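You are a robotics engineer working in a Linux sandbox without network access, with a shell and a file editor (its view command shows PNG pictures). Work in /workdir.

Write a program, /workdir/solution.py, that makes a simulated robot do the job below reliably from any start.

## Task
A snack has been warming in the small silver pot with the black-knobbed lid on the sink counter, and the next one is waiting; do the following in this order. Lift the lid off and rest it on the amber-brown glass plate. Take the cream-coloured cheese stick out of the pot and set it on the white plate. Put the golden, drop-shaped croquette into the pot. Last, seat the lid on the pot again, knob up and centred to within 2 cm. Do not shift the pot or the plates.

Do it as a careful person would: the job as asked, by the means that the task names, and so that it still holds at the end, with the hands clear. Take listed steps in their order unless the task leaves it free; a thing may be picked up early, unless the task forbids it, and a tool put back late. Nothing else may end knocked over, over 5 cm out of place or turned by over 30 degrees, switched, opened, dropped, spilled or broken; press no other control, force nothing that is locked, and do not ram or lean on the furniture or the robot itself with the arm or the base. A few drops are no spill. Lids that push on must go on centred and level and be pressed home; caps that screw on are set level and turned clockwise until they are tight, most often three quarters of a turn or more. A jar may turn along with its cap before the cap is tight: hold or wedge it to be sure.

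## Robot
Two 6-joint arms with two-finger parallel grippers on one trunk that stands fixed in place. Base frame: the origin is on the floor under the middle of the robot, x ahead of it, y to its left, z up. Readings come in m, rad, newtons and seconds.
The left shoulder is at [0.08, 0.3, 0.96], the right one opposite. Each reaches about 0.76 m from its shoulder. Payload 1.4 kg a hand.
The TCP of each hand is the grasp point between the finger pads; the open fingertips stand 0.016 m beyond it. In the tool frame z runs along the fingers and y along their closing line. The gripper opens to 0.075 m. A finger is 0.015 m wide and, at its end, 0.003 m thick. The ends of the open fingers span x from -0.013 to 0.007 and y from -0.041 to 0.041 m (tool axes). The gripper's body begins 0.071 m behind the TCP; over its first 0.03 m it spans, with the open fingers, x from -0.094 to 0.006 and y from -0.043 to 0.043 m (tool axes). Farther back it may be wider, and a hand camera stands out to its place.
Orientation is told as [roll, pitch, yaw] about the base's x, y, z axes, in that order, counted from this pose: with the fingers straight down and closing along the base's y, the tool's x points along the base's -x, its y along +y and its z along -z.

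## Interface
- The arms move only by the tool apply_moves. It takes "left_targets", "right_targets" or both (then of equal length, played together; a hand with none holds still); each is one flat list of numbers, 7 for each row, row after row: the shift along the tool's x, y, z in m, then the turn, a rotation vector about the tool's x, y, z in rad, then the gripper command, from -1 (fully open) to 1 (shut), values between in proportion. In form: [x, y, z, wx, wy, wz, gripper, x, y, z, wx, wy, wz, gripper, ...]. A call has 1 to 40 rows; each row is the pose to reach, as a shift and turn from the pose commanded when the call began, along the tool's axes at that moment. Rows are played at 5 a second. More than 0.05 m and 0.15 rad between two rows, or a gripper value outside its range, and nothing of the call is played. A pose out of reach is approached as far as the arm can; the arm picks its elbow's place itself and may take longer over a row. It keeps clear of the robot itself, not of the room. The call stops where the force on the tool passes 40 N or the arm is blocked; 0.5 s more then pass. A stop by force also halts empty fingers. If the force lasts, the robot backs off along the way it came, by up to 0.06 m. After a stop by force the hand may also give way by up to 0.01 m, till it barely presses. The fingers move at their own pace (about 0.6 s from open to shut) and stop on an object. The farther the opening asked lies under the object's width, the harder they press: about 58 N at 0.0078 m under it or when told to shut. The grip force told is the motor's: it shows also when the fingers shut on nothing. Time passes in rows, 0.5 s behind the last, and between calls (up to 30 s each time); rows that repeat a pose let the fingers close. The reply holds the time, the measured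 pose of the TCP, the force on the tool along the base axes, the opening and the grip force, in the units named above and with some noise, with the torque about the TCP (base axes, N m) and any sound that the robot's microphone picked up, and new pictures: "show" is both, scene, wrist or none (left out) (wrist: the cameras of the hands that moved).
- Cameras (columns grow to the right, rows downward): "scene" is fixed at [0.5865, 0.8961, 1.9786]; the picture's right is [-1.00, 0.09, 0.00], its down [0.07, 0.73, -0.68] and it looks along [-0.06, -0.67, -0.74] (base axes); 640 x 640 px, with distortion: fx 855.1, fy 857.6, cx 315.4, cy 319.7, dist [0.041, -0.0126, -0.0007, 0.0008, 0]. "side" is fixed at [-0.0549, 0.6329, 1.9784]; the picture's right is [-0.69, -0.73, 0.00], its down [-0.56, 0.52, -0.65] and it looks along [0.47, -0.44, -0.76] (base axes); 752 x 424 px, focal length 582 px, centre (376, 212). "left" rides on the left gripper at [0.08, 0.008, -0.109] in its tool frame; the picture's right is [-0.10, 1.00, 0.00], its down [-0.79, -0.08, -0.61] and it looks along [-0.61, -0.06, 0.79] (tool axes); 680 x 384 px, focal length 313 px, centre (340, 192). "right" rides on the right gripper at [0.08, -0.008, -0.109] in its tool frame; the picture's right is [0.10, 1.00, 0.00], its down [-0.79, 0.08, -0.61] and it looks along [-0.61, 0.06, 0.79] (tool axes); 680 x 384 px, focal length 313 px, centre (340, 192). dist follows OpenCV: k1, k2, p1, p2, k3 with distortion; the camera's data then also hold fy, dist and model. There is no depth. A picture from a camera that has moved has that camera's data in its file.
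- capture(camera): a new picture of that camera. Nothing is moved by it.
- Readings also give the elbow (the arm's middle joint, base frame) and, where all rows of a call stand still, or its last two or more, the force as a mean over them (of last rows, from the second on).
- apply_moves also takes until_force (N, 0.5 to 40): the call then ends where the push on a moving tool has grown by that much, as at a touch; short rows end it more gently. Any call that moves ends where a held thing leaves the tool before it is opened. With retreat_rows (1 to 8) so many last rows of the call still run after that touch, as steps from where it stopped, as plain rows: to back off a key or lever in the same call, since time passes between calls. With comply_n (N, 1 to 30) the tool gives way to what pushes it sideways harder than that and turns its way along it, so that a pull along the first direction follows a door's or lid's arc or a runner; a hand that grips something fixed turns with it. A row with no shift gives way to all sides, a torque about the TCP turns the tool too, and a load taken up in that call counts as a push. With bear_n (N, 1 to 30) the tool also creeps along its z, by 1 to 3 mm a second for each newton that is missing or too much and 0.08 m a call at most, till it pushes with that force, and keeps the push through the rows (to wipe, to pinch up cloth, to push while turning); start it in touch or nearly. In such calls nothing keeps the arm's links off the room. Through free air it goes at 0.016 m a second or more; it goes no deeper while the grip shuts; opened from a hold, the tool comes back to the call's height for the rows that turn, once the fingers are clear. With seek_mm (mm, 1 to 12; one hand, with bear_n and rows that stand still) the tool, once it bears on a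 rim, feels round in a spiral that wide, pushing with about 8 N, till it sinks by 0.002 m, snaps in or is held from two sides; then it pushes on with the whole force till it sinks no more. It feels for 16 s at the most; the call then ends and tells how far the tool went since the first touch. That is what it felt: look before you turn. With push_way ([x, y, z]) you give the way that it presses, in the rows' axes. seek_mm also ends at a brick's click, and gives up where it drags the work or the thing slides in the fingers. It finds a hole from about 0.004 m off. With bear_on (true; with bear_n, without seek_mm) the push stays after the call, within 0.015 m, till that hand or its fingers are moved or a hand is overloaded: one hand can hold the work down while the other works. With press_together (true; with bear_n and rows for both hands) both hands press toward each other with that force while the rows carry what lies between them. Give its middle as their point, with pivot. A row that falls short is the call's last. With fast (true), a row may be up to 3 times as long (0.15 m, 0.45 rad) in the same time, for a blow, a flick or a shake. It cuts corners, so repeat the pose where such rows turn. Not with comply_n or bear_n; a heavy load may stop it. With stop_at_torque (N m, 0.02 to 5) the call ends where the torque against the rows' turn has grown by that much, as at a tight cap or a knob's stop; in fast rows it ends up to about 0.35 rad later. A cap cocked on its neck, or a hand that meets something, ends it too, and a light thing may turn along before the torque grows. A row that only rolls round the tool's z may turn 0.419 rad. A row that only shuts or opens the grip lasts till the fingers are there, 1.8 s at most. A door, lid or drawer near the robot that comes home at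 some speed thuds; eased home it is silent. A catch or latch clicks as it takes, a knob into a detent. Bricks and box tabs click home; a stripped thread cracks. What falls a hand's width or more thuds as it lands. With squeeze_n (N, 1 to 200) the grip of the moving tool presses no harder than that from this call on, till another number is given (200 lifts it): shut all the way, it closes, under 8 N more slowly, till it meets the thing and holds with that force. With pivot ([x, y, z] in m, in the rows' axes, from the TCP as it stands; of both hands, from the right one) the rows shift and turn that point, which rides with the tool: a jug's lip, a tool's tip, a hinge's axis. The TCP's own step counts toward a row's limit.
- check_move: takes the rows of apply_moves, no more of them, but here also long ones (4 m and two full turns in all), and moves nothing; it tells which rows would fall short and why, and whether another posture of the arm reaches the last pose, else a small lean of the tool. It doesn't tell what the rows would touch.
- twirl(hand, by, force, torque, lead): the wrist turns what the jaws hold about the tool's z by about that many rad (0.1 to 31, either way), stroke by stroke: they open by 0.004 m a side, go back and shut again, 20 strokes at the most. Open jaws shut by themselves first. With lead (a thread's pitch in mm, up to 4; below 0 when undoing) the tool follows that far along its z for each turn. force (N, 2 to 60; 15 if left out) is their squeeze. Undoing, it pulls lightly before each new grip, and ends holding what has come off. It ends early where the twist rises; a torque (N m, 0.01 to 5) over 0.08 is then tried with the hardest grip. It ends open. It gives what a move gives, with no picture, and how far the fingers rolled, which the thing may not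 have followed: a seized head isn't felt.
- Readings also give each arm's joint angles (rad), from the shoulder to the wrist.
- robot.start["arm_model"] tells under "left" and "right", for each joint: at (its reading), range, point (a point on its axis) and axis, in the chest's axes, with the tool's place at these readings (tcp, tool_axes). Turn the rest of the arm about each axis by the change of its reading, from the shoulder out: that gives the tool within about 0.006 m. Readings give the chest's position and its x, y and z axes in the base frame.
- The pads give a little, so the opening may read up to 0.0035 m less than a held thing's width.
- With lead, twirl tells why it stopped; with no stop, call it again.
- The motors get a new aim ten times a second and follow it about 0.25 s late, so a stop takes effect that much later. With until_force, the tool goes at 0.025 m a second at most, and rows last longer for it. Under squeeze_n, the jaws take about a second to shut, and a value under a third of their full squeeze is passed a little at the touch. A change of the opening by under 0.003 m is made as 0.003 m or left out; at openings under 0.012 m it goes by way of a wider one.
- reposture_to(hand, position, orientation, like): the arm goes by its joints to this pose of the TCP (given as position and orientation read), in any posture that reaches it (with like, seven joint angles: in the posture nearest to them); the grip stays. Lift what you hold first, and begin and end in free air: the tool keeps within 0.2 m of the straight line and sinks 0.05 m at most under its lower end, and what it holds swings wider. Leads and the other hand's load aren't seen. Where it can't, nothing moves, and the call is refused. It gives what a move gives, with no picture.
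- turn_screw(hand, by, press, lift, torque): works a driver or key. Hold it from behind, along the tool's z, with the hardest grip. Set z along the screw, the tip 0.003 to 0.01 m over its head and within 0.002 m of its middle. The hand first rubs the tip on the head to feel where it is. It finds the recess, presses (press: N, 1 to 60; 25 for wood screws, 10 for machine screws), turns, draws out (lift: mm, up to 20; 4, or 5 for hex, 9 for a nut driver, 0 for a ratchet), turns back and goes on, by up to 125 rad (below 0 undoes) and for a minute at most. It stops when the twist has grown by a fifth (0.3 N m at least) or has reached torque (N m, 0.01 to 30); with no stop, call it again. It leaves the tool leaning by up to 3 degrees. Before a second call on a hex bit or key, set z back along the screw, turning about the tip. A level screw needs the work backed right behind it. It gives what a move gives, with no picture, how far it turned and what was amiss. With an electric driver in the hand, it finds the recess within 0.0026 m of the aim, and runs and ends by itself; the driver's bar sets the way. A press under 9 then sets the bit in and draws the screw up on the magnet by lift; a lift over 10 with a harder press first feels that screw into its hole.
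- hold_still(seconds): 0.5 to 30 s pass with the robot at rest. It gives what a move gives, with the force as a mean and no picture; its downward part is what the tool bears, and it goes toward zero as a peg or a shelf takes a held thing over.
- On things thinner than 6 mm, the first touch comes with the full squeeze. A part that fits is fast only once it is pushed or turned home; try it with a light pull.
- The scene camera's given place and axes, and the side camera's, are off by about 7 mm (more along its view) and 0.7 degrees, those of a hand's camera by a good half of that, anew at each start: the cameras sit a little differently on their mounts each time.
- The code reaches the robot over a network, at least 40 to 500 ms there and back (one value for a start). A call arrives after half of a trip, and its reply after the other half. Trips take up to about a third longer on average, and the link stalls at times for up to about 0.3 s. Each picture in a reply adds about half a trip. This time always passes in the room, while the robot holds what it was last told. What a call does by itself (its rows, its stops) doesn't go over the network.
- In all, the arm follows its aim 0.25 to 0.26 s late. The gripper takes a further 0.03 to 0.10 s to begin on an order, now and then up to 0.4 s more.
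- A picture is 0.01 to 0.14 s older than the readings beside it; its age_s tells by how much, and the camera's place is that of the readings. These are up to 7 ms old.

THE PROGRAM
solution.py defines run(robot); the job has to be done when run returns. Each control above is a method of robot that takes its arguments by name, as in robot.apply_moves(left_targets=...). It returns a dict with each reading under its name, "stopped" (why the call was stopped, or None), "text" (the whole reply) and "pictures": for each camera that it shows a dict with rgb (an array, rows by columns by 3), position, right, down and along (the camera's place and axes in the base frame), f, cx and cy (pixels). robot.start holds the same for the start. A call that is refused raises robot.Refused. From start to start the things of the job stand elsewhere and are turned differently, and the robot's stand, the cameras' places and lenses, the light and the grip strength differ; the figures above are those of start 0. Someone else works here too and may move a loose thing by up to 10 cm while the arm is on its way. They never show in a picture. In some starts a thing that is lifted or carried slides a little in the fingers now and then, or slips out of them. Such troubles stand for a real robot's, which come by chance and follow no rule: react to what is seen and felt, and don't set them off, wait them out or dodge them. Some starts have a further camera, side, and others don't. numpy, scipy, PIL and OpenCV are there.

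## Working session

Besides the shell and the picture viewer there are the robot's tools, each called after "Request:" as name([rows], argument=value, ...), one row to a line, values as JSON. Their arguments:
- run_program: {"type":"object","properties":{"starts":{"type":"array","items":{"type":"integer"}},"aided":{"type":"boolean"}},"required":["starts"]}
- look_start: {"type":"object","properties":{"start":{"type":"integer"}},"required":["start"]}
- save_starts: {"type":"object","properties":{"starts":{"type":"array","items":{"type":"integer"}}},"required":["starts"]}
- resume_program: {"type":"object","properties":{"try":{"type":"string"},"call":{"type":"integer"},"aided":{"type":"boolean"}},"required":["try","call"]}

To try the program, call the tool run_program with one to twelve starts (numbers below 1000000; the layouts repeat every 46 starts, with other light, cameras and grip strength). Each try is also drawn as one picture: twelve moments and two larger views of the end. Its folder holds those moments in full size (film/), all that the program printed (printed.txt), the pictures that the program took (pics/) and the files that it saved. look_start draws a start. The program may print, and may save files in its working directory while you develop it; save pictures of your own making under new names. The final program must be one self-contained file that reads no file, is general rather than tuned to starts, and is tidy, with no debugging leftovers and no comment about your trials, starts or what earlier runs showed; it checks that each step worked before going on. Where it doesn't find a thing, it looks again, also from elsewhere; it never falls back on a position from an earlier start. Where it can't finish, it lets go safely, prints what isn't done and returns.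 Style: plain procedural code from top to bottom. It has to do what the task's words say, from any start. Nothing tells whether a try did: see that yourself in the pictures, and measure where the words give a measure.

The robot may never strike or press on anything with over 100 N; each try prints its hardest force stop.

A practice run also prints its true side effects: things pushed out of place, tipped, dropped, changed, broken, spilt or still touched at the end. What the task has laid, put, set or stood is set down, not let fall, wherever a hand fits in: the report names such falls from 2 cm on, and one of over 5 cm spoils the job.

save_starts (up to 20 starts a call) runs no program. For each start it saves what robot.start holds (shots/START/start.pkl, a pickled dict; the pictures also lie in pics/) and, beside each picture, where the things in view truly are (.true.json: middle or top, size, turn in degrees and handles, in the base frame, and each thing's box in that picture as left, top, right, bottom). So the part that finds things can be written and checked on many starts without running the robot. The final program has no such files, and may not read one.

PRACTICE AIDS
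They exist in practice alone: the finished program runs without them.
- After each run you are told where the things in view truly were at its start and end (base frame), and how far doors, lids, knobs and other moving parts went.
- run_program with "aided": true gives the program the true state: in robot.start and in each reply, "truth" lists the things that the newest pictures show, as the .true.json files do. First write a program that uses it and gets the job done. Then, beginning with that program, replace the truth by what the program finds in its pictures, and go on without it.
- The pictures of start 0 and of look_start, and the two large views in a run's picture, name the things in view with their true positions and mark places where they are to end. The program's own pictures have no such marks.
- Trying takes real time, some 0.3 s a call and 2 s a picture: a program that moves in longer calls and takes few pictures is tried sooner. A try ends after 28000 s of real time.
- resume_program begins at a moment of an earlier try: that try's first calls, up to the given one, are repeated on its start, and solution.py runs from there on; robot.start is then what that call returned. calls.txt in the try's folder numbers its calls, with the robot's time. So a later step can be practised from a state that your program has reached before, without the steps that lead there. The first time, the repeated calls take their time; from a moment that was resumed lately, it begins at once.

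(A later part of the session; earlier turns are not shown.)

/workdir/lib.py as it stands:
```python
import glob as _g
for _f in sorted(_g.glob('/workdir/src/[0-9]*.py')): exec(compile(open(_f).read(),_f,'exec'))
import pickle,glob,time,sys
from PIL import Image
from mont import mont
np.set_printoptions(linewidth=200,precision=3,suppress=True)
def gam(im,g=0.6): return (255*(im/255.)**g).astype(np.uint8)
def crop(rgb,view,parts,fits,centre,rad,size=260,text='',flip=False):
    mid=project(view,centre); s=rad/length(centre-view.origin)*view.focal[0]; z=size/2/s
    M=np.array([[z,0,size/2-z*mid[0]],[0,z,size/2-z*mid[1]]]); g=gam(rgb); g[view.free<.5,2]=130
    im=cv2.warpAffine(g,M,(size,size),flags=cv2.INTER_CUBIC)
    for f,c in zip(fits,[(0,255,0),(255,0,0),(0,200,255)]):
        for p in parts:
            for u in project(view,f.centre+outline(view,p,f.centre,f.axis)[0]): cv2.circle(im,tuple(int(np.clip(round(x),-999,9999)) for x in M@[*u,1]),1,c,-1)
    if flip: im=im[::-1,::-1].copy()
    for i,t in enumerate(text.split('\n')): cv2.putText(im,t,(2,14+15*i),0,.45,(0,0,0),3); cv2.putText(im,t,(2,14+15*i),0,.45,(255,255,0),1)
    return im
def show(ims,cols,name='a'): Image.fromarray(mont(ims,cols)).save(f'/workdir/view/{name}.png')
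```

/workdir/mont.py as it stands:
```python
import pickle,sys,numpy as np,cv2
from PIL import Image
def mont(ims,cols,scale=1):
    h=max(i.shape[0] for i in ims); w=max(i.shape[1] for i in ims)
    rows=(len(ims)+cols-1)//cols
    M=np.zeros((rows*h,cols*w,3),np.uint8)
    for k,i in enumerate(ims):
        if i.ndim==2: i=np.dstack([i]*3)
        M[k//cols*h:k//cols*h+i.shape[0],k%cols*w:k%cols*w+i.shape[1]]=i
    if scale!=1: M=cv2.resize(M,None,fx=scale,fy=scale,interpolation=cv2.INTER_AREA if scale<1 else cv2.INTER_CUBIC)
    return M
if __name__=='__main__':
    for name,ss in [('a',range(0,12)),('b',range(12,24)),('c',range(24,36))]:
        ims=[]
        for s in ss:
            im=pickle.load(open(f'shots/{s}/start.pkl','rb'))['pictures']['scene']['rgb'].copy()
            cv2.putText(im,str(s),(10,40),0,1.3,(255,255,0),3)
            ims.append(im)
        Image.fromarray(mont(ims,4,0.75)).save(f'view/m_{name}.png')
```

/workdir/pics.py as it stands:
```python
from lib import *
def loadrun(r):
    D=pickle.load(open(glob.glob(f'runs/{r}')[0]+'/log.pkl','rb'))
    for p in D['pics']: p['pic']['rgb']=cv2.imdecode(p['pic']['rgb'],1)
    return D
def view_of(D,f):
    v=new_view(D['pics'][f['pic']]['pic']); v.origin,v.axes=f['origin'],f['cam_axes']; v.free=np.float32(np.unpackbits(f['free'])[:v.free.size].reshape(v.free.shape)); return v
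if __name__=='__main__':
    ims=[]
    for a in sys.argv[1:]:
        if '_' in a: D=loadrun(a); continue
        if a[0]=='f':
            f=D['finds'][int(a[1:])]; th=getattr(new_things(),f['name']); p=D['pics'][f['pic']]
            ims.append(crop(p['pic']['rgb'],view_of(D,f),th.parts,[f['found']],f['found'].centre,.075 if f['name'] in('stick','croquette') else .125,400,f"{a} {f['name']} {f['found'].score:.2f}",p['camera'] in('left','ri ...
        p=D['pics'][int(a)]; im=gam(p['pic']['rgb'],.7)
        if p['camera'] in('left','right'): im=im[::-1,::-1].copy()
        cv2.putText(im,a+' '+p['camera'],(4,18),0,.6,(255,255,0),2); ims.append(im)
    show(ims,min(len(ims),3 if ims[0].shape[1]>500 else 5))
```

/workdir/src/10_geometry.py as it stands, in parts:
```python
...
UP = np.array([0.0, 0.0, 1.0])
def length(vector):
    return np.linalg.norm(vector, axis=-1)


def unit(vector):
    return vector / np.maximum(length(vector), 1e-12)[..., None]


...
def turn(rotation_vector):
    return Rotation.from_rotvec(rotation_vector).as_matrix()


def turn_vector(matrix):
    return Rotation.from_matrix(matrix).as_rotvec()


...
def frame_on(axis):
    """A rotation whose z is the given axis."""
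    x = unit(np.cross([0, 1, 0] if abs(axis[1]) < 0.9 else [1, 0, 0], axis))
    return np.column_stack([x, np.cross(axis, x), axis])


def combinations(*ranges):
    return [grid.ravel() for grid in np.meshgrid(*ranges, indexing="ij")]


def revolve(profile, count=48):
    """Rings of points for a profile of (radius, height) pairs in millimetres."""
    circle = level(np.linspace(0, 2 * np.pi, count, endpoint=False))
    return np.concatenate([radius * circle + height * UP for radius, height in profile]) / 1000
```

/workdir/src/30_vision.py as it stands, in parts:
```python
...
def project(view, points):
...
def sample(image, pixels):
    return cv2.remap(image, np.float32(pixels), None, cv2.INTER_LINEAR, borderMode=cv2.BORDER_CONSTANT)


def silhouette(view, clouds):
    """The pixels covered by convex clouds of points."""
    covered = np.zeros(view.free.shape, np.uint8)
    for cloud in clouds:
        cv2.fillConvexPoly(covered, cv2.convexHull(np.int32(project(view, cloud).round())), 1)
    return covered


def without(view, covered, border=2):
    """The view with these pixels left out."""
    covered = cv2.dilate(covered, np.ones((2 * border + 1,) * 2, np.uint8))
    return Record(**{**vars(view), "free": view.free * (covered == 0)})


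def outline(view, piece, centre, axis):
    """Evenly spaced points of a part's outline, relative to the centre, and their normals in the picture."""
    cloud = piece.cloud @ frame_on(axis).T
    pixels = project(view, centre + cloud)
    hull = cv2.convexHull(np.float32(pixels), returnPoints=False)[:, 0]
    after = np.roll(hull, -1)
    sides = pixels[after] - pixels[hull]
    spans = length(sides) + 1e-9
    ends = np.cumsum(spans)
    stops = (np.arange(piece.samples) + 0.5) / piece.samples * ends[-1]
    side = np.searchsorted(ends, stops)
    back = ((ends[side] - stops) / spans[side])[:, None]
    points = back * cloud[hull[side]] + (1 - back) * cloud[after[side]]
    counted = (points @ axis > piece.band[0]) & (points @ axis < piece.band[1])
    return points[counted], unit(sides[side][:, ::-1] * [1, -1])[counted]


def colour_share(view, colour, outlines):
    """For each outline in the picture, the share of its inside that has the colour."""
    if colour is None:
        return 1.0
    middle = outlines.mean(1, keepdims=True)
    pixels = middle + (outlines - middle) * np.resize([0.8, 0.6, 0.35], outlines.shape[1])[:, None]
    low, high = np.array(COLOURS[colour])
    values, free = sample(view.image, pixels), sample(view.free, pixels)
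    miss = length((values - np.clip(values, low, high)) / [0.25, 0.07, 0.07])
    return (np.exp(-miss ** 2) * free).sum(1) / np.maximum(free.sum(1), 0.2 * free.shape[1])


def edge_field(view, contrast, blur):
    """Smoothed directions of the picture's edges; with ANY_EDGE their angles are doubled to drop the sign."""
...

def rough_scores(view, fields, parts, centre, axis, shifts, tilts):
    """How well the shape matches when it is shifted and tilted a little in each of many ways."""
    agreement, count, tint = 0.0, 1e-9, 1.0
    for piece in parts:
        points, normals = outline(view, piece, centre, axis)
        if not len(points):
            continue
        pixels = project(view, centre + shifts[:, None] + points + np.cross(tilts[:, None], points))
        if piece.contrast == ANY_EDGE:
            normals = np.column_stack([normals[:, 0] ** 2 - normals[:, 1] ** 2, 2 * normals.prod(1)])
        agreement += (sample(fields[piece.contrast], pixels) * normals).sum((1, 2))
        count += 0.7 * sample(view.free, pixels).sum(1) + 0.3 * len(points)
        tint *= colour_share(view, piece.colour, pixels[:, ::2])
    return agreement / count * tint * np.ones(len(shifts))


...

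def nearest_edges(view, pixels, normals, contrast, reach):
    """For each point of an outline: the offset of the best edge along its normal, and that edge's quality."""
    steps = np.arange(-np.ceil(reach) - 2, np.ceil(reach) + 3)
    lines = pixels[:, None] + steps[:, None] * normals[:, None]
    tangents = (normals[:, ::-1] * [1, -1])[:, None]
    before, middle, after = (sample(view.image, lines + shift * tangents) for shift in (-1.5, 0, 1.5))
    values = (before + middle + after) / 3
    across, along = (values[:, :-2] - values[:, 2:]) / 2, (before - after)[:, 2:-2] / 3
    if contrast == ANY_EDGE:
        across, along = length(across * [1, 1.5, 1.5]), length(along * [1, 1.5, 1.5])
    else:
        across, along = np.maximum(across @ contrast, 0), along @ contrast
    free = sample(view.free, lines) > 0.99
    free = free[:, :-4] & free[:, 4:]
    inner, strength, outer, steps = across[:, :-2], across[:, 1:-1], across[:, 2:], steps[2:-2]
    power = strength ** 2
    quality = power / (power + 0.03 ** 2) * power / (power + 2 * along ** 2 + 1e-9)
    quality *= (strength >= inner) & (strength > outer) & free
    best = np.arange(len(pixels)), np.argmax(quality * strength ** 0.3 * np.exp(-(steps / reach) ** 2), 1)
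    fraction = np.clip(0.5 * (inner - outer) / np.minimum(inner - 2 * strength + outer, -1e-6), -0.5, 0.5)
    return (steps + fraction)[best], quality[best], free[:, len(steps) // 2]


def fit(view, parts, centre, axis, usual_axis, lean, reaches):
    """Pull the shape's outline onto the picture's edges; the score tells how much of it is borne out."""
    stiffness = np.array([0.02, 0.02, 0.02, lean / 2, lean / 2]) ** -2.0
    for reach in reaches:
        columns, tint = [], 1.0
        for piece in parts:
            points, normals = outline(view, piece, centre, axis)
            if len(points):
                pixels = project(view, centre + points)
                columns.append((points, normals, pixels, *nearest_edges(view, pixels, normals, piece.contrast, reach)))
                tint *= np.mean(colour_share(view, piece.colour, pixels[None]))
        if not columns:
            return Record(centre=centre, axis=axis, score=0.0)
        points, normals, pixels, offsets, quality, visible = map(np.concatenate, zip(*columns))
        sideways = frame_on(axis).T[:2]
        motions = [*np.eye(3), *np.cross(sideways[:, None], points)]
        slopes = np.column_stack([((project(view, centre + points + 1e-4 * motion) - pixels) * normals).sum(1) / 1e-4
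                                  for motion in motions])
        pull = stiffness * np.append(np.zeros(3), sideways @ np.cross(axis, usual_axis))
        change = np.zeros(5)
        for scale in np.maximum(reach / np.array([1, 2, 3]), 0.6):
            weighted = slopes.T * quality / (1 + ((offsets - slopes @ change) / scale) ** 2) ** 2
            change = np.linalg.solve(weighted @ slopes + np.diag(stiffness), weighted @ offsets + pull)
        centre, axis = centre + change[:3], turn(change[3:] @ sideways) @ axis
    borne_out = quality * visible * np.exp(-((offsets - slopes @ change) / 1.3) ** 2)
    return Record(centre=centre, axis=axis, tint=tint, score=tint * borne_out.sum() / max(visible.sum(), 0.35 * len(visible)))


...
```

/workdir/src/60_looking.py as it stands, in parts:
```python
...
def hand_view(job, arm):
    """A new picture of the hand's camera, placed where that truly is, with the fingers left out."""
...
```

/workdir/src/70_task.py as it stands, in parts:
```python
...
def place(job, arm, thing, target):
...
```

View /workdir/view/a.png

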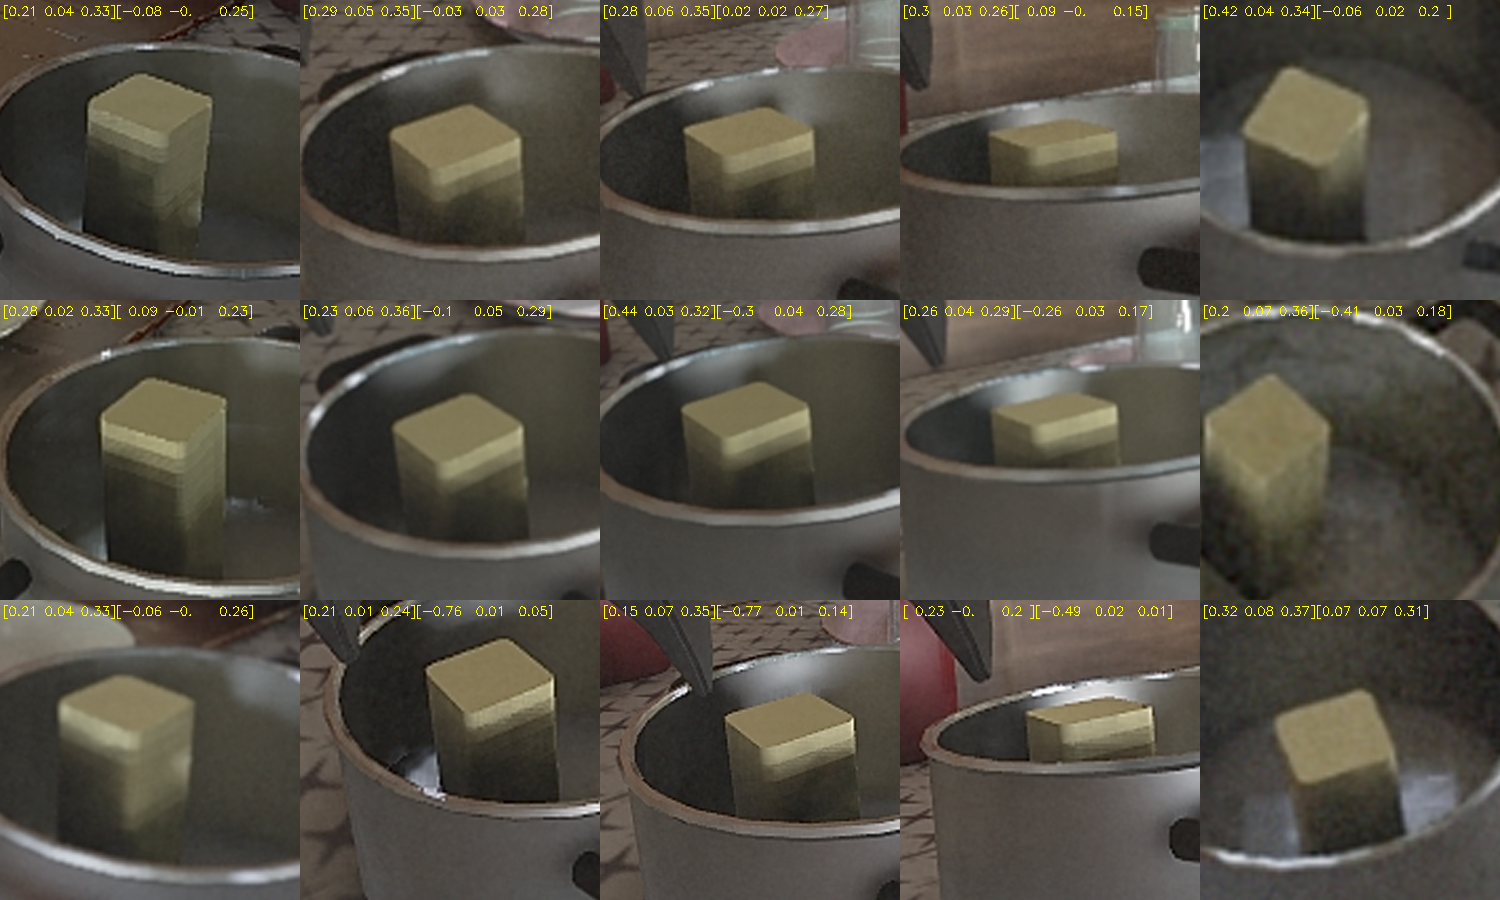

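```bash
cd /workdir && cat > src/20_shapes.py <<'E'
# ------------------------------------------------------------------------------------------------ things

COUNTER = 0.92

# Pictures are read as (log brightness, log red/green, log green/blue), each against the picture's own grey.
COLOURS = {
    "black": ((-9, -0.25, -0.25), (-0.45, 0.25, 0.25)),
    "silver": ((-0.9, -0.2, -0.2), (9, 0.2, 0.24)),
    "white": ((-0.25, -0.1, -0.02), (9, 0.16, 0.26)),
    "amber": ((-9, 0.16, 0.1), (0.4, 0.9, 1.0)),
    "gold": ((-0.9, 0.06, 0.42), (9, 0.45, 1.1)),
    "cream": ((-0.8, -0.08, 0.2), (9, 0.16, 0.55)),
    "shaded cream": ((-9, -0.1, 0.06), (9, 0.22, 0.6)),
}
# How the inside of an outline differs from the outside.
ANY_EDGE, DARKER, YELLOWER, REDDER = (0, 0, 0), (-1, 0, 0), (0.2, -0.3, 1), (0, 1, 1)

HANDLE = np.array([(70, 27, 60), (84, 27, 63), (97, 26, 65), (103, 18, 66), (104, 6, 66)]) / 1000
HANDLE_MIDDLE, HANDLE_HALF_SIZE = np.array([(84, 0, 63), (24, 32, 8)]) / 1000


def part(cloud, samples, colour=None, contrast=ANY_EDGE, band=(-999, 999), facing=None):
    """A convex piece of a thing. Its outline counts within the band of heights, that of a face while it is on top."""
    return Record(cloud=cloud, samples=samples, colour=colour, contrast=contrast, band=np.array(band) / 1000,
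                  facing=facing)


def distance_table(section):
    """Signed distance to a solid of revolution, by millimetres of height (from -150) and radius."""
    solid = np.zeros((300, 200), np.uint8)
    cv2.fillPoly(solid, [np.int32(np.round(section) + [0, 150])], 1)
    outside, inside = (cv2.distanceTransform(mask, cv2.DIST_L2, 5) for mask in (1 - solid, solid))
    return (outside - inside) / 1000


def new_thing(name, height, parts, section, slack, **details):
    """Height is that of the thing's origin while it is known; slack is how far a fit may turn it about its axes."""
    return Record(name=name, height=height, parts=parts, distances=distance_table(section), skin=revolve(section, 12),
                  slack=np.array(slack), centre=None, axes=np.eye(3), **details)


def new_lid():
    dome = [(74, 2), (74, 4), (55, 9), (35, 13), (10, 16)]
    stem = [(7.5, 16), (7.5, 29)]
    knob = [(10.5, 29), (16, 35), (15.5, 41)]
    parts = [part(revolve(dome), 70, "silver"), part(revolve(knob), 30, "black", DARKER),
             part(revolve(stem), 12, None, DARKER, (0, 26))]
    return new_thing("lid", COUNTER + 0.0845, parts, [(0, -6), (64, -6), (64, 2)] + dome + stem + knob + [(0, 41)],
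                     (0.1, 0.1, 0.001), grips=[0.036], width=0.032, square=False, squeeze=40, footprint=0.064,
                     tilt_costs=[(0, 0), (4, 4), (10, 99)])


def new_pot():
    wall = [(63, 0), (67, 5), (68, 70)]
    parts = [part(revolve(wall), 80, band=(-1, 69)), part(revolve([(70, 74)]), 60)]
    return new_thing("pot", COUNTER, parts, [(0, 0)] + wall + [(70, 75), (66, 75), (65, 4), (0, 4)],
                     (0.04, 0.04, 0.001), floor=[(60, 4), (61, 67)], brim=0.075, leeway=0.032,
                     falls=[0, 0.005, 0.01, 0.015, 0.025], heading=0.0, handle_votes=0.0)


def new_stick():
    quarters = turn(np.outer(np.arange(4) * np.pi / 2, UP))
    side = np.array([(x, y, z) for x, y in ((15, -15), (16, -12.5), (16, 12.5), (15, 15)) for z in (-37.5, 37.5)]) / 1000
    bar = np.vstack(side @ quarters)
    parts = [part(bar, 70, "shaded cream"), part(bar[bar[:, 2] > 0], 24, "cream", facing=UP)]
    parts += [part(side @ quarter, 30, "cream", facing=quarter[0]) for quarter in quarters]
    return new_thing("cheese stick", COUNTER + 0.0415, parts,
                     [(0, -37.5), (16, -37.5), (16, -12), (16, 12), (16, 37.5), (0, 37.5)], (0.03, 0.03, 0.25),
                     grips=[0.018, 0.025, 0.031, 0, -0.015], width=0.032, square=True, squeeze=5, footprint=0.018,
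                     tilt_costs=[(0, 0), (6, 3), (12, 99), (75, 99), (84, 4), (90, 2), (96, 4), (105, 99)])


def new_croquette():
    drop = [(12, -18), (19, -12), (22, -3), (20.5, 6), (3, 38)]
    return new_thing("croquette", COUNTER + 0.018, [part(revolve(drop), 50, "gold", YELLOWER)],
                     [(0, -18)] + drop + [(0, 38)], (0.05, 0.05, 0.001), grips=[0.0, 0.004], width=0.044, square=False,
                     squeeze=5, footprint=0.018, tilt_costs=[(0, 0), (20, 1), (90, 2), (180, 6)])


def new_plate(name, radius, height, rim):
    floor = [(0, -15), (0.55 * radius, -15), (radius, 0)]
    return new_thing(name, height, [rim], floor + [(radius + 2, 0), (0.6 * radius, -22), (0, -22)], (0.04, 0.04, 0.001),
                     floor=floor, brim=0.0, leeway=0.04, falls=[0, 0.004])


def new_things():
    return Record(
        lid=new_lid(), pot=new_pot(), stick=new_stick(), croquette=new_croquette(),
        amber=new_plate("amber plate", 90, COUNTER + 0.022, part(revolve([(52, -21), (90, 0)]), 70, "amber", REDDER)),
        white=new_plate("white plate", 78, COUNTER + 0.025, part(revolve([(78, 0)]), 70, "white")))


E
python - <<'E'
import re
s=open('/workdir/src/30_vision.py').read()
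a=s.index('def outline('); b=s.index('def colour_share(')
s=s[:a]+'''def outline(view, piece, centre, axes):
    """Evenly spaced points of a part's outline, relative to the centre, and their normals in the picture."""
    cloud = piece.cloud @ axes.T
    pixels = project(view, centre + cloud)
    hull = cv2.convexHull(np.float32(pixels), returnPoints=False)[:, 0]
    after = np.append(hull[1:], hull[0])
    sides = pixels[after] - pixels[hull]
    spans = length(sides) + 1e-9
    ends = np.cumsum(spans)
    stops = (np.arange(piece.samples) + 0.5) / piece.samples * ends[-1]
    side = np.searchsorted(ends, stops)
    back = ((ends[side] - stops) / spans[side])[:, None]
    points = back * cloud[hull[side]] + (1 - back) * cloud[after[side]]
    counted = (points @ axes[:, 2] > piece.band[0]) & (points @ axes[:, 2] < piece.band[1])
    return points[counted], (sides[:, ::-1] * [1, -1] / spans[:, None])[side[counted]]


def outlines(view, parts, centre, axes):
    """Each part that shows in this pose, with its outline."""
    for piece in parts:
        if piece.facing is not None:
            normal = axes @ piece.facing
            if normal[2] < 0.65 or normal @ unit(view.origin - centre - axes @ piece.cloud[0]) < 0.1:
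                continue
        points, normals = outline(view, piece, centre, axes)
        if len(points):
            yield piece, points, normals


'''+s[b:]
s=s.replace("def colour_share(view, colour, outlines):","def colour_share(view, colour, rings):").replace("middle = outlines.mean(1, keepdims=True)","middle = rings.mean(1, keepdims=True)").replace("(outlines - middle) * np.resize([0.8, 0.6, 0.35], outlines.shape[1])","(rings - middle) * np.resize([0.8, 0.6, 0.35], rings.shape[1])")
a=s.index('def rough_scores('); b=s.index('def nearest_edges(')
s=s[:a]+'''def rough_scores(view, fields, parts, centre, axes, shifts, turns):
    """How well the shape matches when it is shifted and turned a little in each of many ways."""
    agreement, count, tint = np.zeros(len(shifts)), 1e-9, 1.0
    for piece, points, normals in outlines(view, parts, centre, axes):
        pixels = project(view, centre + shifts[:, None] + points @ turns.transpose(0, 2, 1))
        if piece.contrast == ANY_EDGE:
            normals = np.column_stack([normals[:, 0] ** 2 - normals[:, 1] ** 2, 2 * normals.prod(1)])
        agreement += (sample(fields[piece.contrast], pixels) * normals).sum((1, 2))
        count += 0.7 * sample(view.free, pixels).sum(1) + 0.3 * len(points)
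        tint *= colour_share(view, piece.colour, pixels[:, ::2])
    return agreement / count * tint


def scan(view, fields, parts, near, spread, stances, step):
    """Rough matches, best first, within a horizontal and a vertical spread around a place."""
    cell = 16 * step
    rows, columns = view.free.shape
    u, v, distance = combinations(np.arange(0, columns + cell / 2, cell), np.arange(-cell, rows + cell / 2, cell),
                                  length(near - view.origin) * 1.06 ** np.arange(-16, 17))
    rays = np.column_stack([(np.column_stack([u, v]) - view.middle) / view.focal, np.ones(len(u))])
    anchors = view.origin + distance[:, None] * unit(rays @ view.axes)
    offsets = np.column_stack(combinations(*[np.arange(-7.5, 8) * step] * 2)) / view.focal @ view.axes[:2]

    def within(points, margin):
        away = points - near
        return (length(away[:, :2]) < spread[0] + margin) & (abs(away[:, 2]) < spread[1] + margin)

    matches = []
    for anchor in anchors[within(anchors, 0.7 * distance * cell / view.focal[0])]:
        depth = (anchor - view.origin) @ view.axes[2]
        shifts = depth * offsets[within(anchor + depth * offsets, 0.02 * depth)]
        for axes in stances if len(shifts) else ():
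            scores = rough_scores(view, fields, parts, anchor, axes, shifts, np.eye(3)[None])
            matches.append(Record(score=scores.max(), centre=anchor + shifts[scores.argmax()], axes=axes))
    return sorted(matches, key=lambda match: -match.score)


def home_in(view, fields, parts, match, size, slack):
    """Improve a rough match by drawing ever closer variations of its place and stance."""
    sight = match.centre - view.origin
    shifts = frame_on(unit(sight)).T * [[0.12 * size], [0.12 * size], [0.06 * length(sight)]]
    turns = (match.axes * slack).T
    random = np.random.default_rng(0)
    mean, covariance, centre, axes = np.zeros(6), np.eye(6), match.centre, match.axes
    for _ in range(6):
        drawn = random.multivariate_normal(mean, covariance, 300)
        change = drawn - mean
        scores = rough_scores(view, fields, parts, centre, axes, change[:, :3] @ shifts, turn(change[:, 3:] @ turns))
        best = drawn[np.argsort(-scores * np.exp(-0.02 * length(drawn[:, 3:]) ** 2))[:20]]
        mean, covariance = best[:8].mean(0), np.cov(best.T) + 0.1 * covariance
        centre, axes = match.centre + mean[:3] @ shifts, turn(mean[3:] @ turns) @ match.axes
    return centre, axes


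'''+s[b:]
a=s.index('def fit(')
s=s[:a]+'''def fit(view, parts, centre, axes, stance, slack, reaches):
    """Pull the shape's outline onto the picture's edges; the score tells how much of it is borne out."""
    stiffness = np.append([0.02] * 3, slack / 2) ** -2.0
    for reach in reaches:
        traced, tint = [], 1.0
        for piece, points, normals in outlines(view, parts, centre, axes):
            pixels = project(view, centre + points)
            traced.append((points, normals, pixels, *nearest_edges(view, pixels, normals, piece.contrast, reach)))
            tint *= np.mean(colour_share(view, piece.colour, pixels[None]))
        if not traced:
            return Record(centre=centre, axes=axes, score=0.0)
        points, normals, pixels, offsets, quality, visible = map(np.concatenate, zip(*traced))
        slopes = np.column_stack([((project(view, centre + points + 1e-4 * motion) - pixels) * normals).sum(1) / 1e-4
                                  for motion in (*np.eye(3), *np.cross(axes.T[:, None], points))])
        pull = stiffness * np.append(np.zeros(3), turn_vector(axes.T @ stance))
        change = np.zeros(6)
        for scale in np.maximum(reach / np.array([1, 2, 3]), 0.6):
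            weighted = slopes.T * quality / (1 + ((offsets - slopes @ change) / scale) ** 2) ** 2
            change = np.linalg.solve(weighted @ slopes + np.diag(stiffness), weighted @ offsets + pull)
        centre, axes = centre + change[:3], axes @ turn(change[3:])
    borne_out = quality * visible * np.exp(-((offsets - slopes @ change) / 1.3) ** 2)
    return Record(centre=centre, axes=axes, tint=tint, score=tint * borne_out.sum() / max(visible.sum(), 0.35 * len(visible)))


def find(view, parts, near, spread, stances, slack):
    """The best fit of a shape around a place, turned by about the slack at most from one of the stances."""
    size = max(abs(piece.cloud[:, :2]).max() for piece in parts)
    step = float(np.clip(size / length(near - view.origin) * view.focal[0] / 20, 1.5, 5))
    fields = {contrast: edge_field(view, contrast, step) for contrast in {piece.contrast for piece in parts}}
    fits, tried = [Record(centre=near, axes=stances[0], score=0.0)], []
    for match in scan(view, fields, parts, near, spread, stances, step):
        pixel = project(view, match.centre)
        if sum(length(pixel - other) < 4 * step for other in tried) < 3:
            tried.append(pixel)
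            centre, axes = home_in(view, fields, parts, match, size, slack)
            fits.append(fit(view, parts, centre, axes, match.axes, slack, (step + 1.5, 3, 2, 1.5)))
        if len(tried) == 6:
            break
    return max(fits, key=lambda found: found.score)


'''
open('/workdir/src/30_vision.py','w').write(s)
E
sed -i 's/for p in parts:$/for p,P,N in outlines(view,parts,f.centre,f.axes):/; s/f.centre+outline(view,p,f.centre,f.axis)\[0\]/f.centre+P/' lib.py
cat >> src/60_looking.py <<'E'
def past_pot_wall(view, pot):
    """The view without the pot's near wall, which hides part of what is inside."""
    wall = silhouette(view, [pot.centre + revolve([(67, 0), (70, 75)])])
    return without(view, wall & (1 - silhouette(view, [pot.centre + revolve([(66, 76), (70, 100)])])), 1)


E
cat > z.py <<'E'
from pics import *
TH=new_things(); ims=[]; DATA=[]
for r in ('006_start1','006_start4','006_start13'):
    D=loadrun(r)
    for i,p in enumerate(D['pics']):
        if not p['arm']: continue
        arm=Record(**p['arm']); fin=[q['arm'] for q in D['pics'] if q['camera']==p['camera']][-1]; arm.twist=fin['twist']; arm.mounts=[Record(centre=max(fin['mounts'],key=lambda f:f.score).centre,score=.8)]*3
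        job=Record(robot=Record(capture=lambda camera:{'pictures':{camera:p['pic']}})); v=hand_view(job,arm); v.rgb=p['pic']['rgb']; v.T=p['truth']; v.i=i; DATA.append(v)
pickle.dump(DATA,open('d6.pkl','wb'))
for v in DATA:
    if v.i not in (12,14,16,18,19): continue
    pc=np.array(v.T['pot']['centre'][:2]+[.92]); f=find(v,TH.pot.parts,pc,(.02,.02),[np.eye(3)],TH.pot.slack)
    w=past_pot_wall(v,f); t=time.time(); g=find(w,TH.stick.parts,f.centre+.0415*UP,(.05,.006),turn(np.outer(np.arange(4)*np.pi/8,UP)),TH.stick.slack)
    e=1000*(g.centre-f.centre-(v.T['stick']['centre']-pc)); yaw=(np.degrees(np.arctan2(g.axes[1,0],g.axes[0,0]))-v.T['stick']['yaw']+45)%90-45
    ims.append(crop(v.rgb,v,TH.pot.parts,[f],f.centre+.04*UP,.1,320,f'{f.score:.2f} {(1000*(f.centre-pc)).round(1)}',True))
    ims.append(crop(v.rgb,w,TH.stick.parts,[g],g.centre+.02*UP,.05,320,f'{g.score:.2f} t{g.tint:.2f} {e.round(1)} {yaw:.0f} {time.time()-t:.1f}s',True))
show(ims[:24],6)
E
rm view/a.png; python z.py
```

```text
(no output)
```

View /workdir/view/a.png

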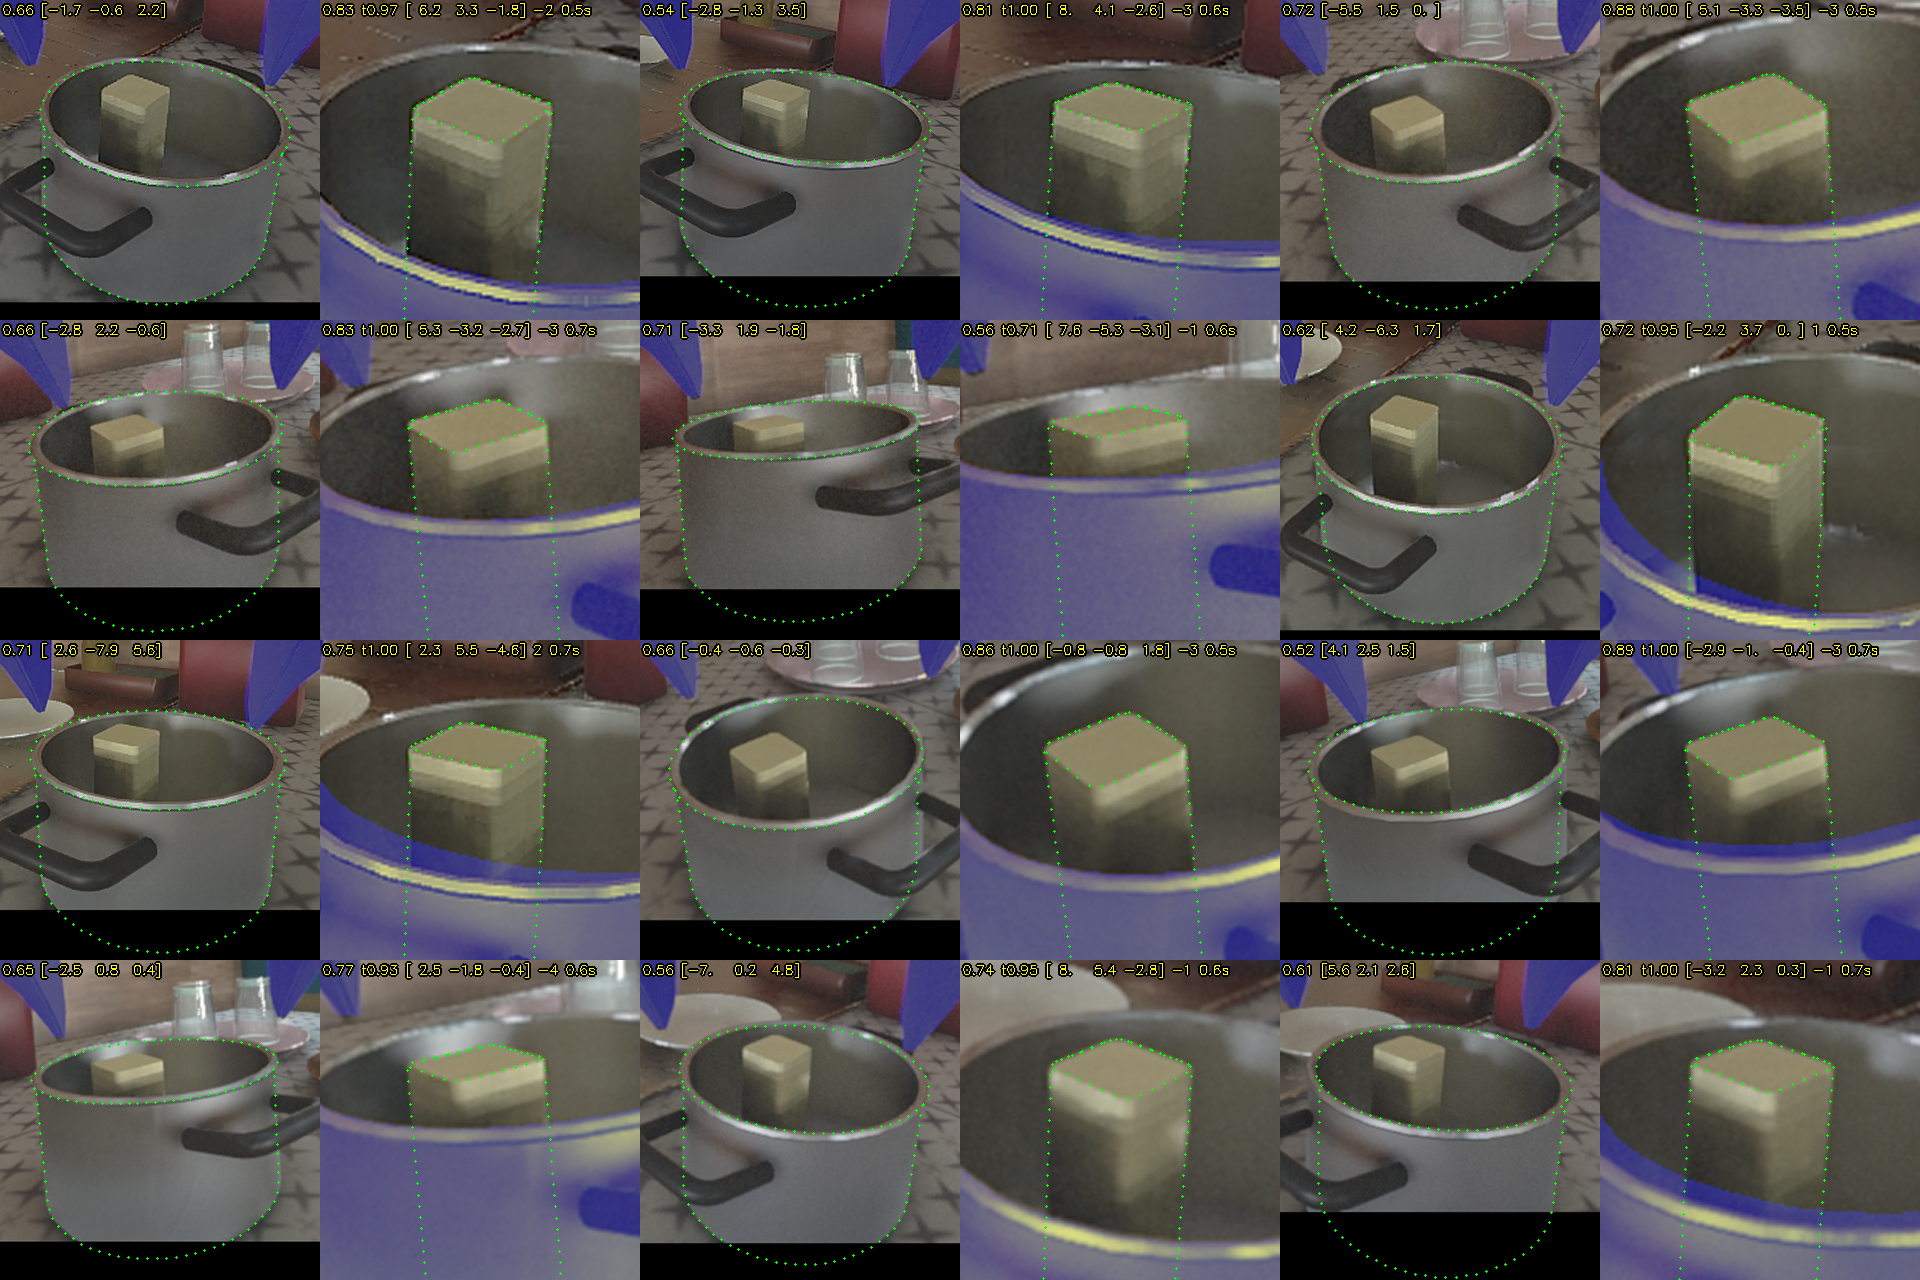

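```bash
cd /workdir && ls && wc -l src/* && cat build.sh ed.py lib.py
```

```text
build.sh
d6.pkl
det1.pkl
det1.py
ed.py
exp1.py
exp2.py
exp_lib.py
fingerfit.py
fingers.pkl
fric.py
hshape.py
kin.py
lib.py
mont.py
pics
pics.py
runs
sfm.pkl
sfm.py
sfmshow.py
shape.py
shots
show_truth.py
showlog.py
solution.py
src
start0
t_col.py
t_fixed.py
t_plan.py
view
vis.py
vproto.py
x_servo.py
z.py
   66 src/10_geometry.py
   92 src/20_shapes.py
  223 src/30_vision.py
  125 src/40_arms.py
  182 src/50_planning.py
   72 src/60_looking.py
   84 src/70_task.py
   71 src/dev.py
  915 total
#!/bin/bash
cd /workdir; cat src/[0-9]*.py "$@" > solution.py; python -c "import ast;ast.parse(open('solution.py').read())" && wc -l solution.py
import glob
def sub(old,new,count=1):
    hits=[f for f in glob.glob('/workdir/src/*.py') if old in open(f).read()]
    assert len(hits)==1,(hits,old)
    s=open(hits[0]).read(); assert count==0 or s.count(old)==count,(s.count(old),old)
    open(hits[0],'w').write(s.replace(old,new))
import glob as _g
for _f in sorted(_g.glob('/workdir/src/[0-9]*.py')): exec(compile(open(_f).read(),_f,'exec'))
import pickle,glob,time,sys
from PIL import Image
from mont import mont
np.set_printoptions(linewidth=200,precision=3,suppress=True)
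def gam(im,g=0.6): return (255*(im/255.)**g).astype(np.uint8)
def crop(rgb,view,parts,fits,centre,rad,size=260,text='',flip=False):
    mid=project(view,centre); s=rad/length(centre-view.origin)*view.focal[0]; z=size/2/s
    M=np.array([[z,0,size/2-z*mid[0]],[0,z,size/2-z*mid[1]]]); g=gam(rgb); g[view.free<.5,2]=130
    im=cv2.warpAffine(g,M,(size,size),flags=cv2.INTER_CUBIC)
    for f,c in zip(fits,[(0,255,0),(255,0,0),(0,200,255)]):
        for p,P,N in outlines(view,parts,f.centre,f.axes):
            for u in project(view,f.centre+P): cv2.circle(im,tuple(int(np.clip(round(x),-999,9999)) for x in M@[*u,1]),1,c,-1)
    if flip: im=im[::-1,::-1].copy()
    for i,t in enumerate(text.split('\n')): cv2.putText(im,t,(2,14+15*i),0,.45,(0,0,0),3); cv2.putText(im,t,(2,14+15*i),0,.45,(255,255,0),1)
    return im
def show(ims,cols,name='a'): Image.fromarray(mont(ims,cols)).save(f'/workdir/view/{name}.png')
```

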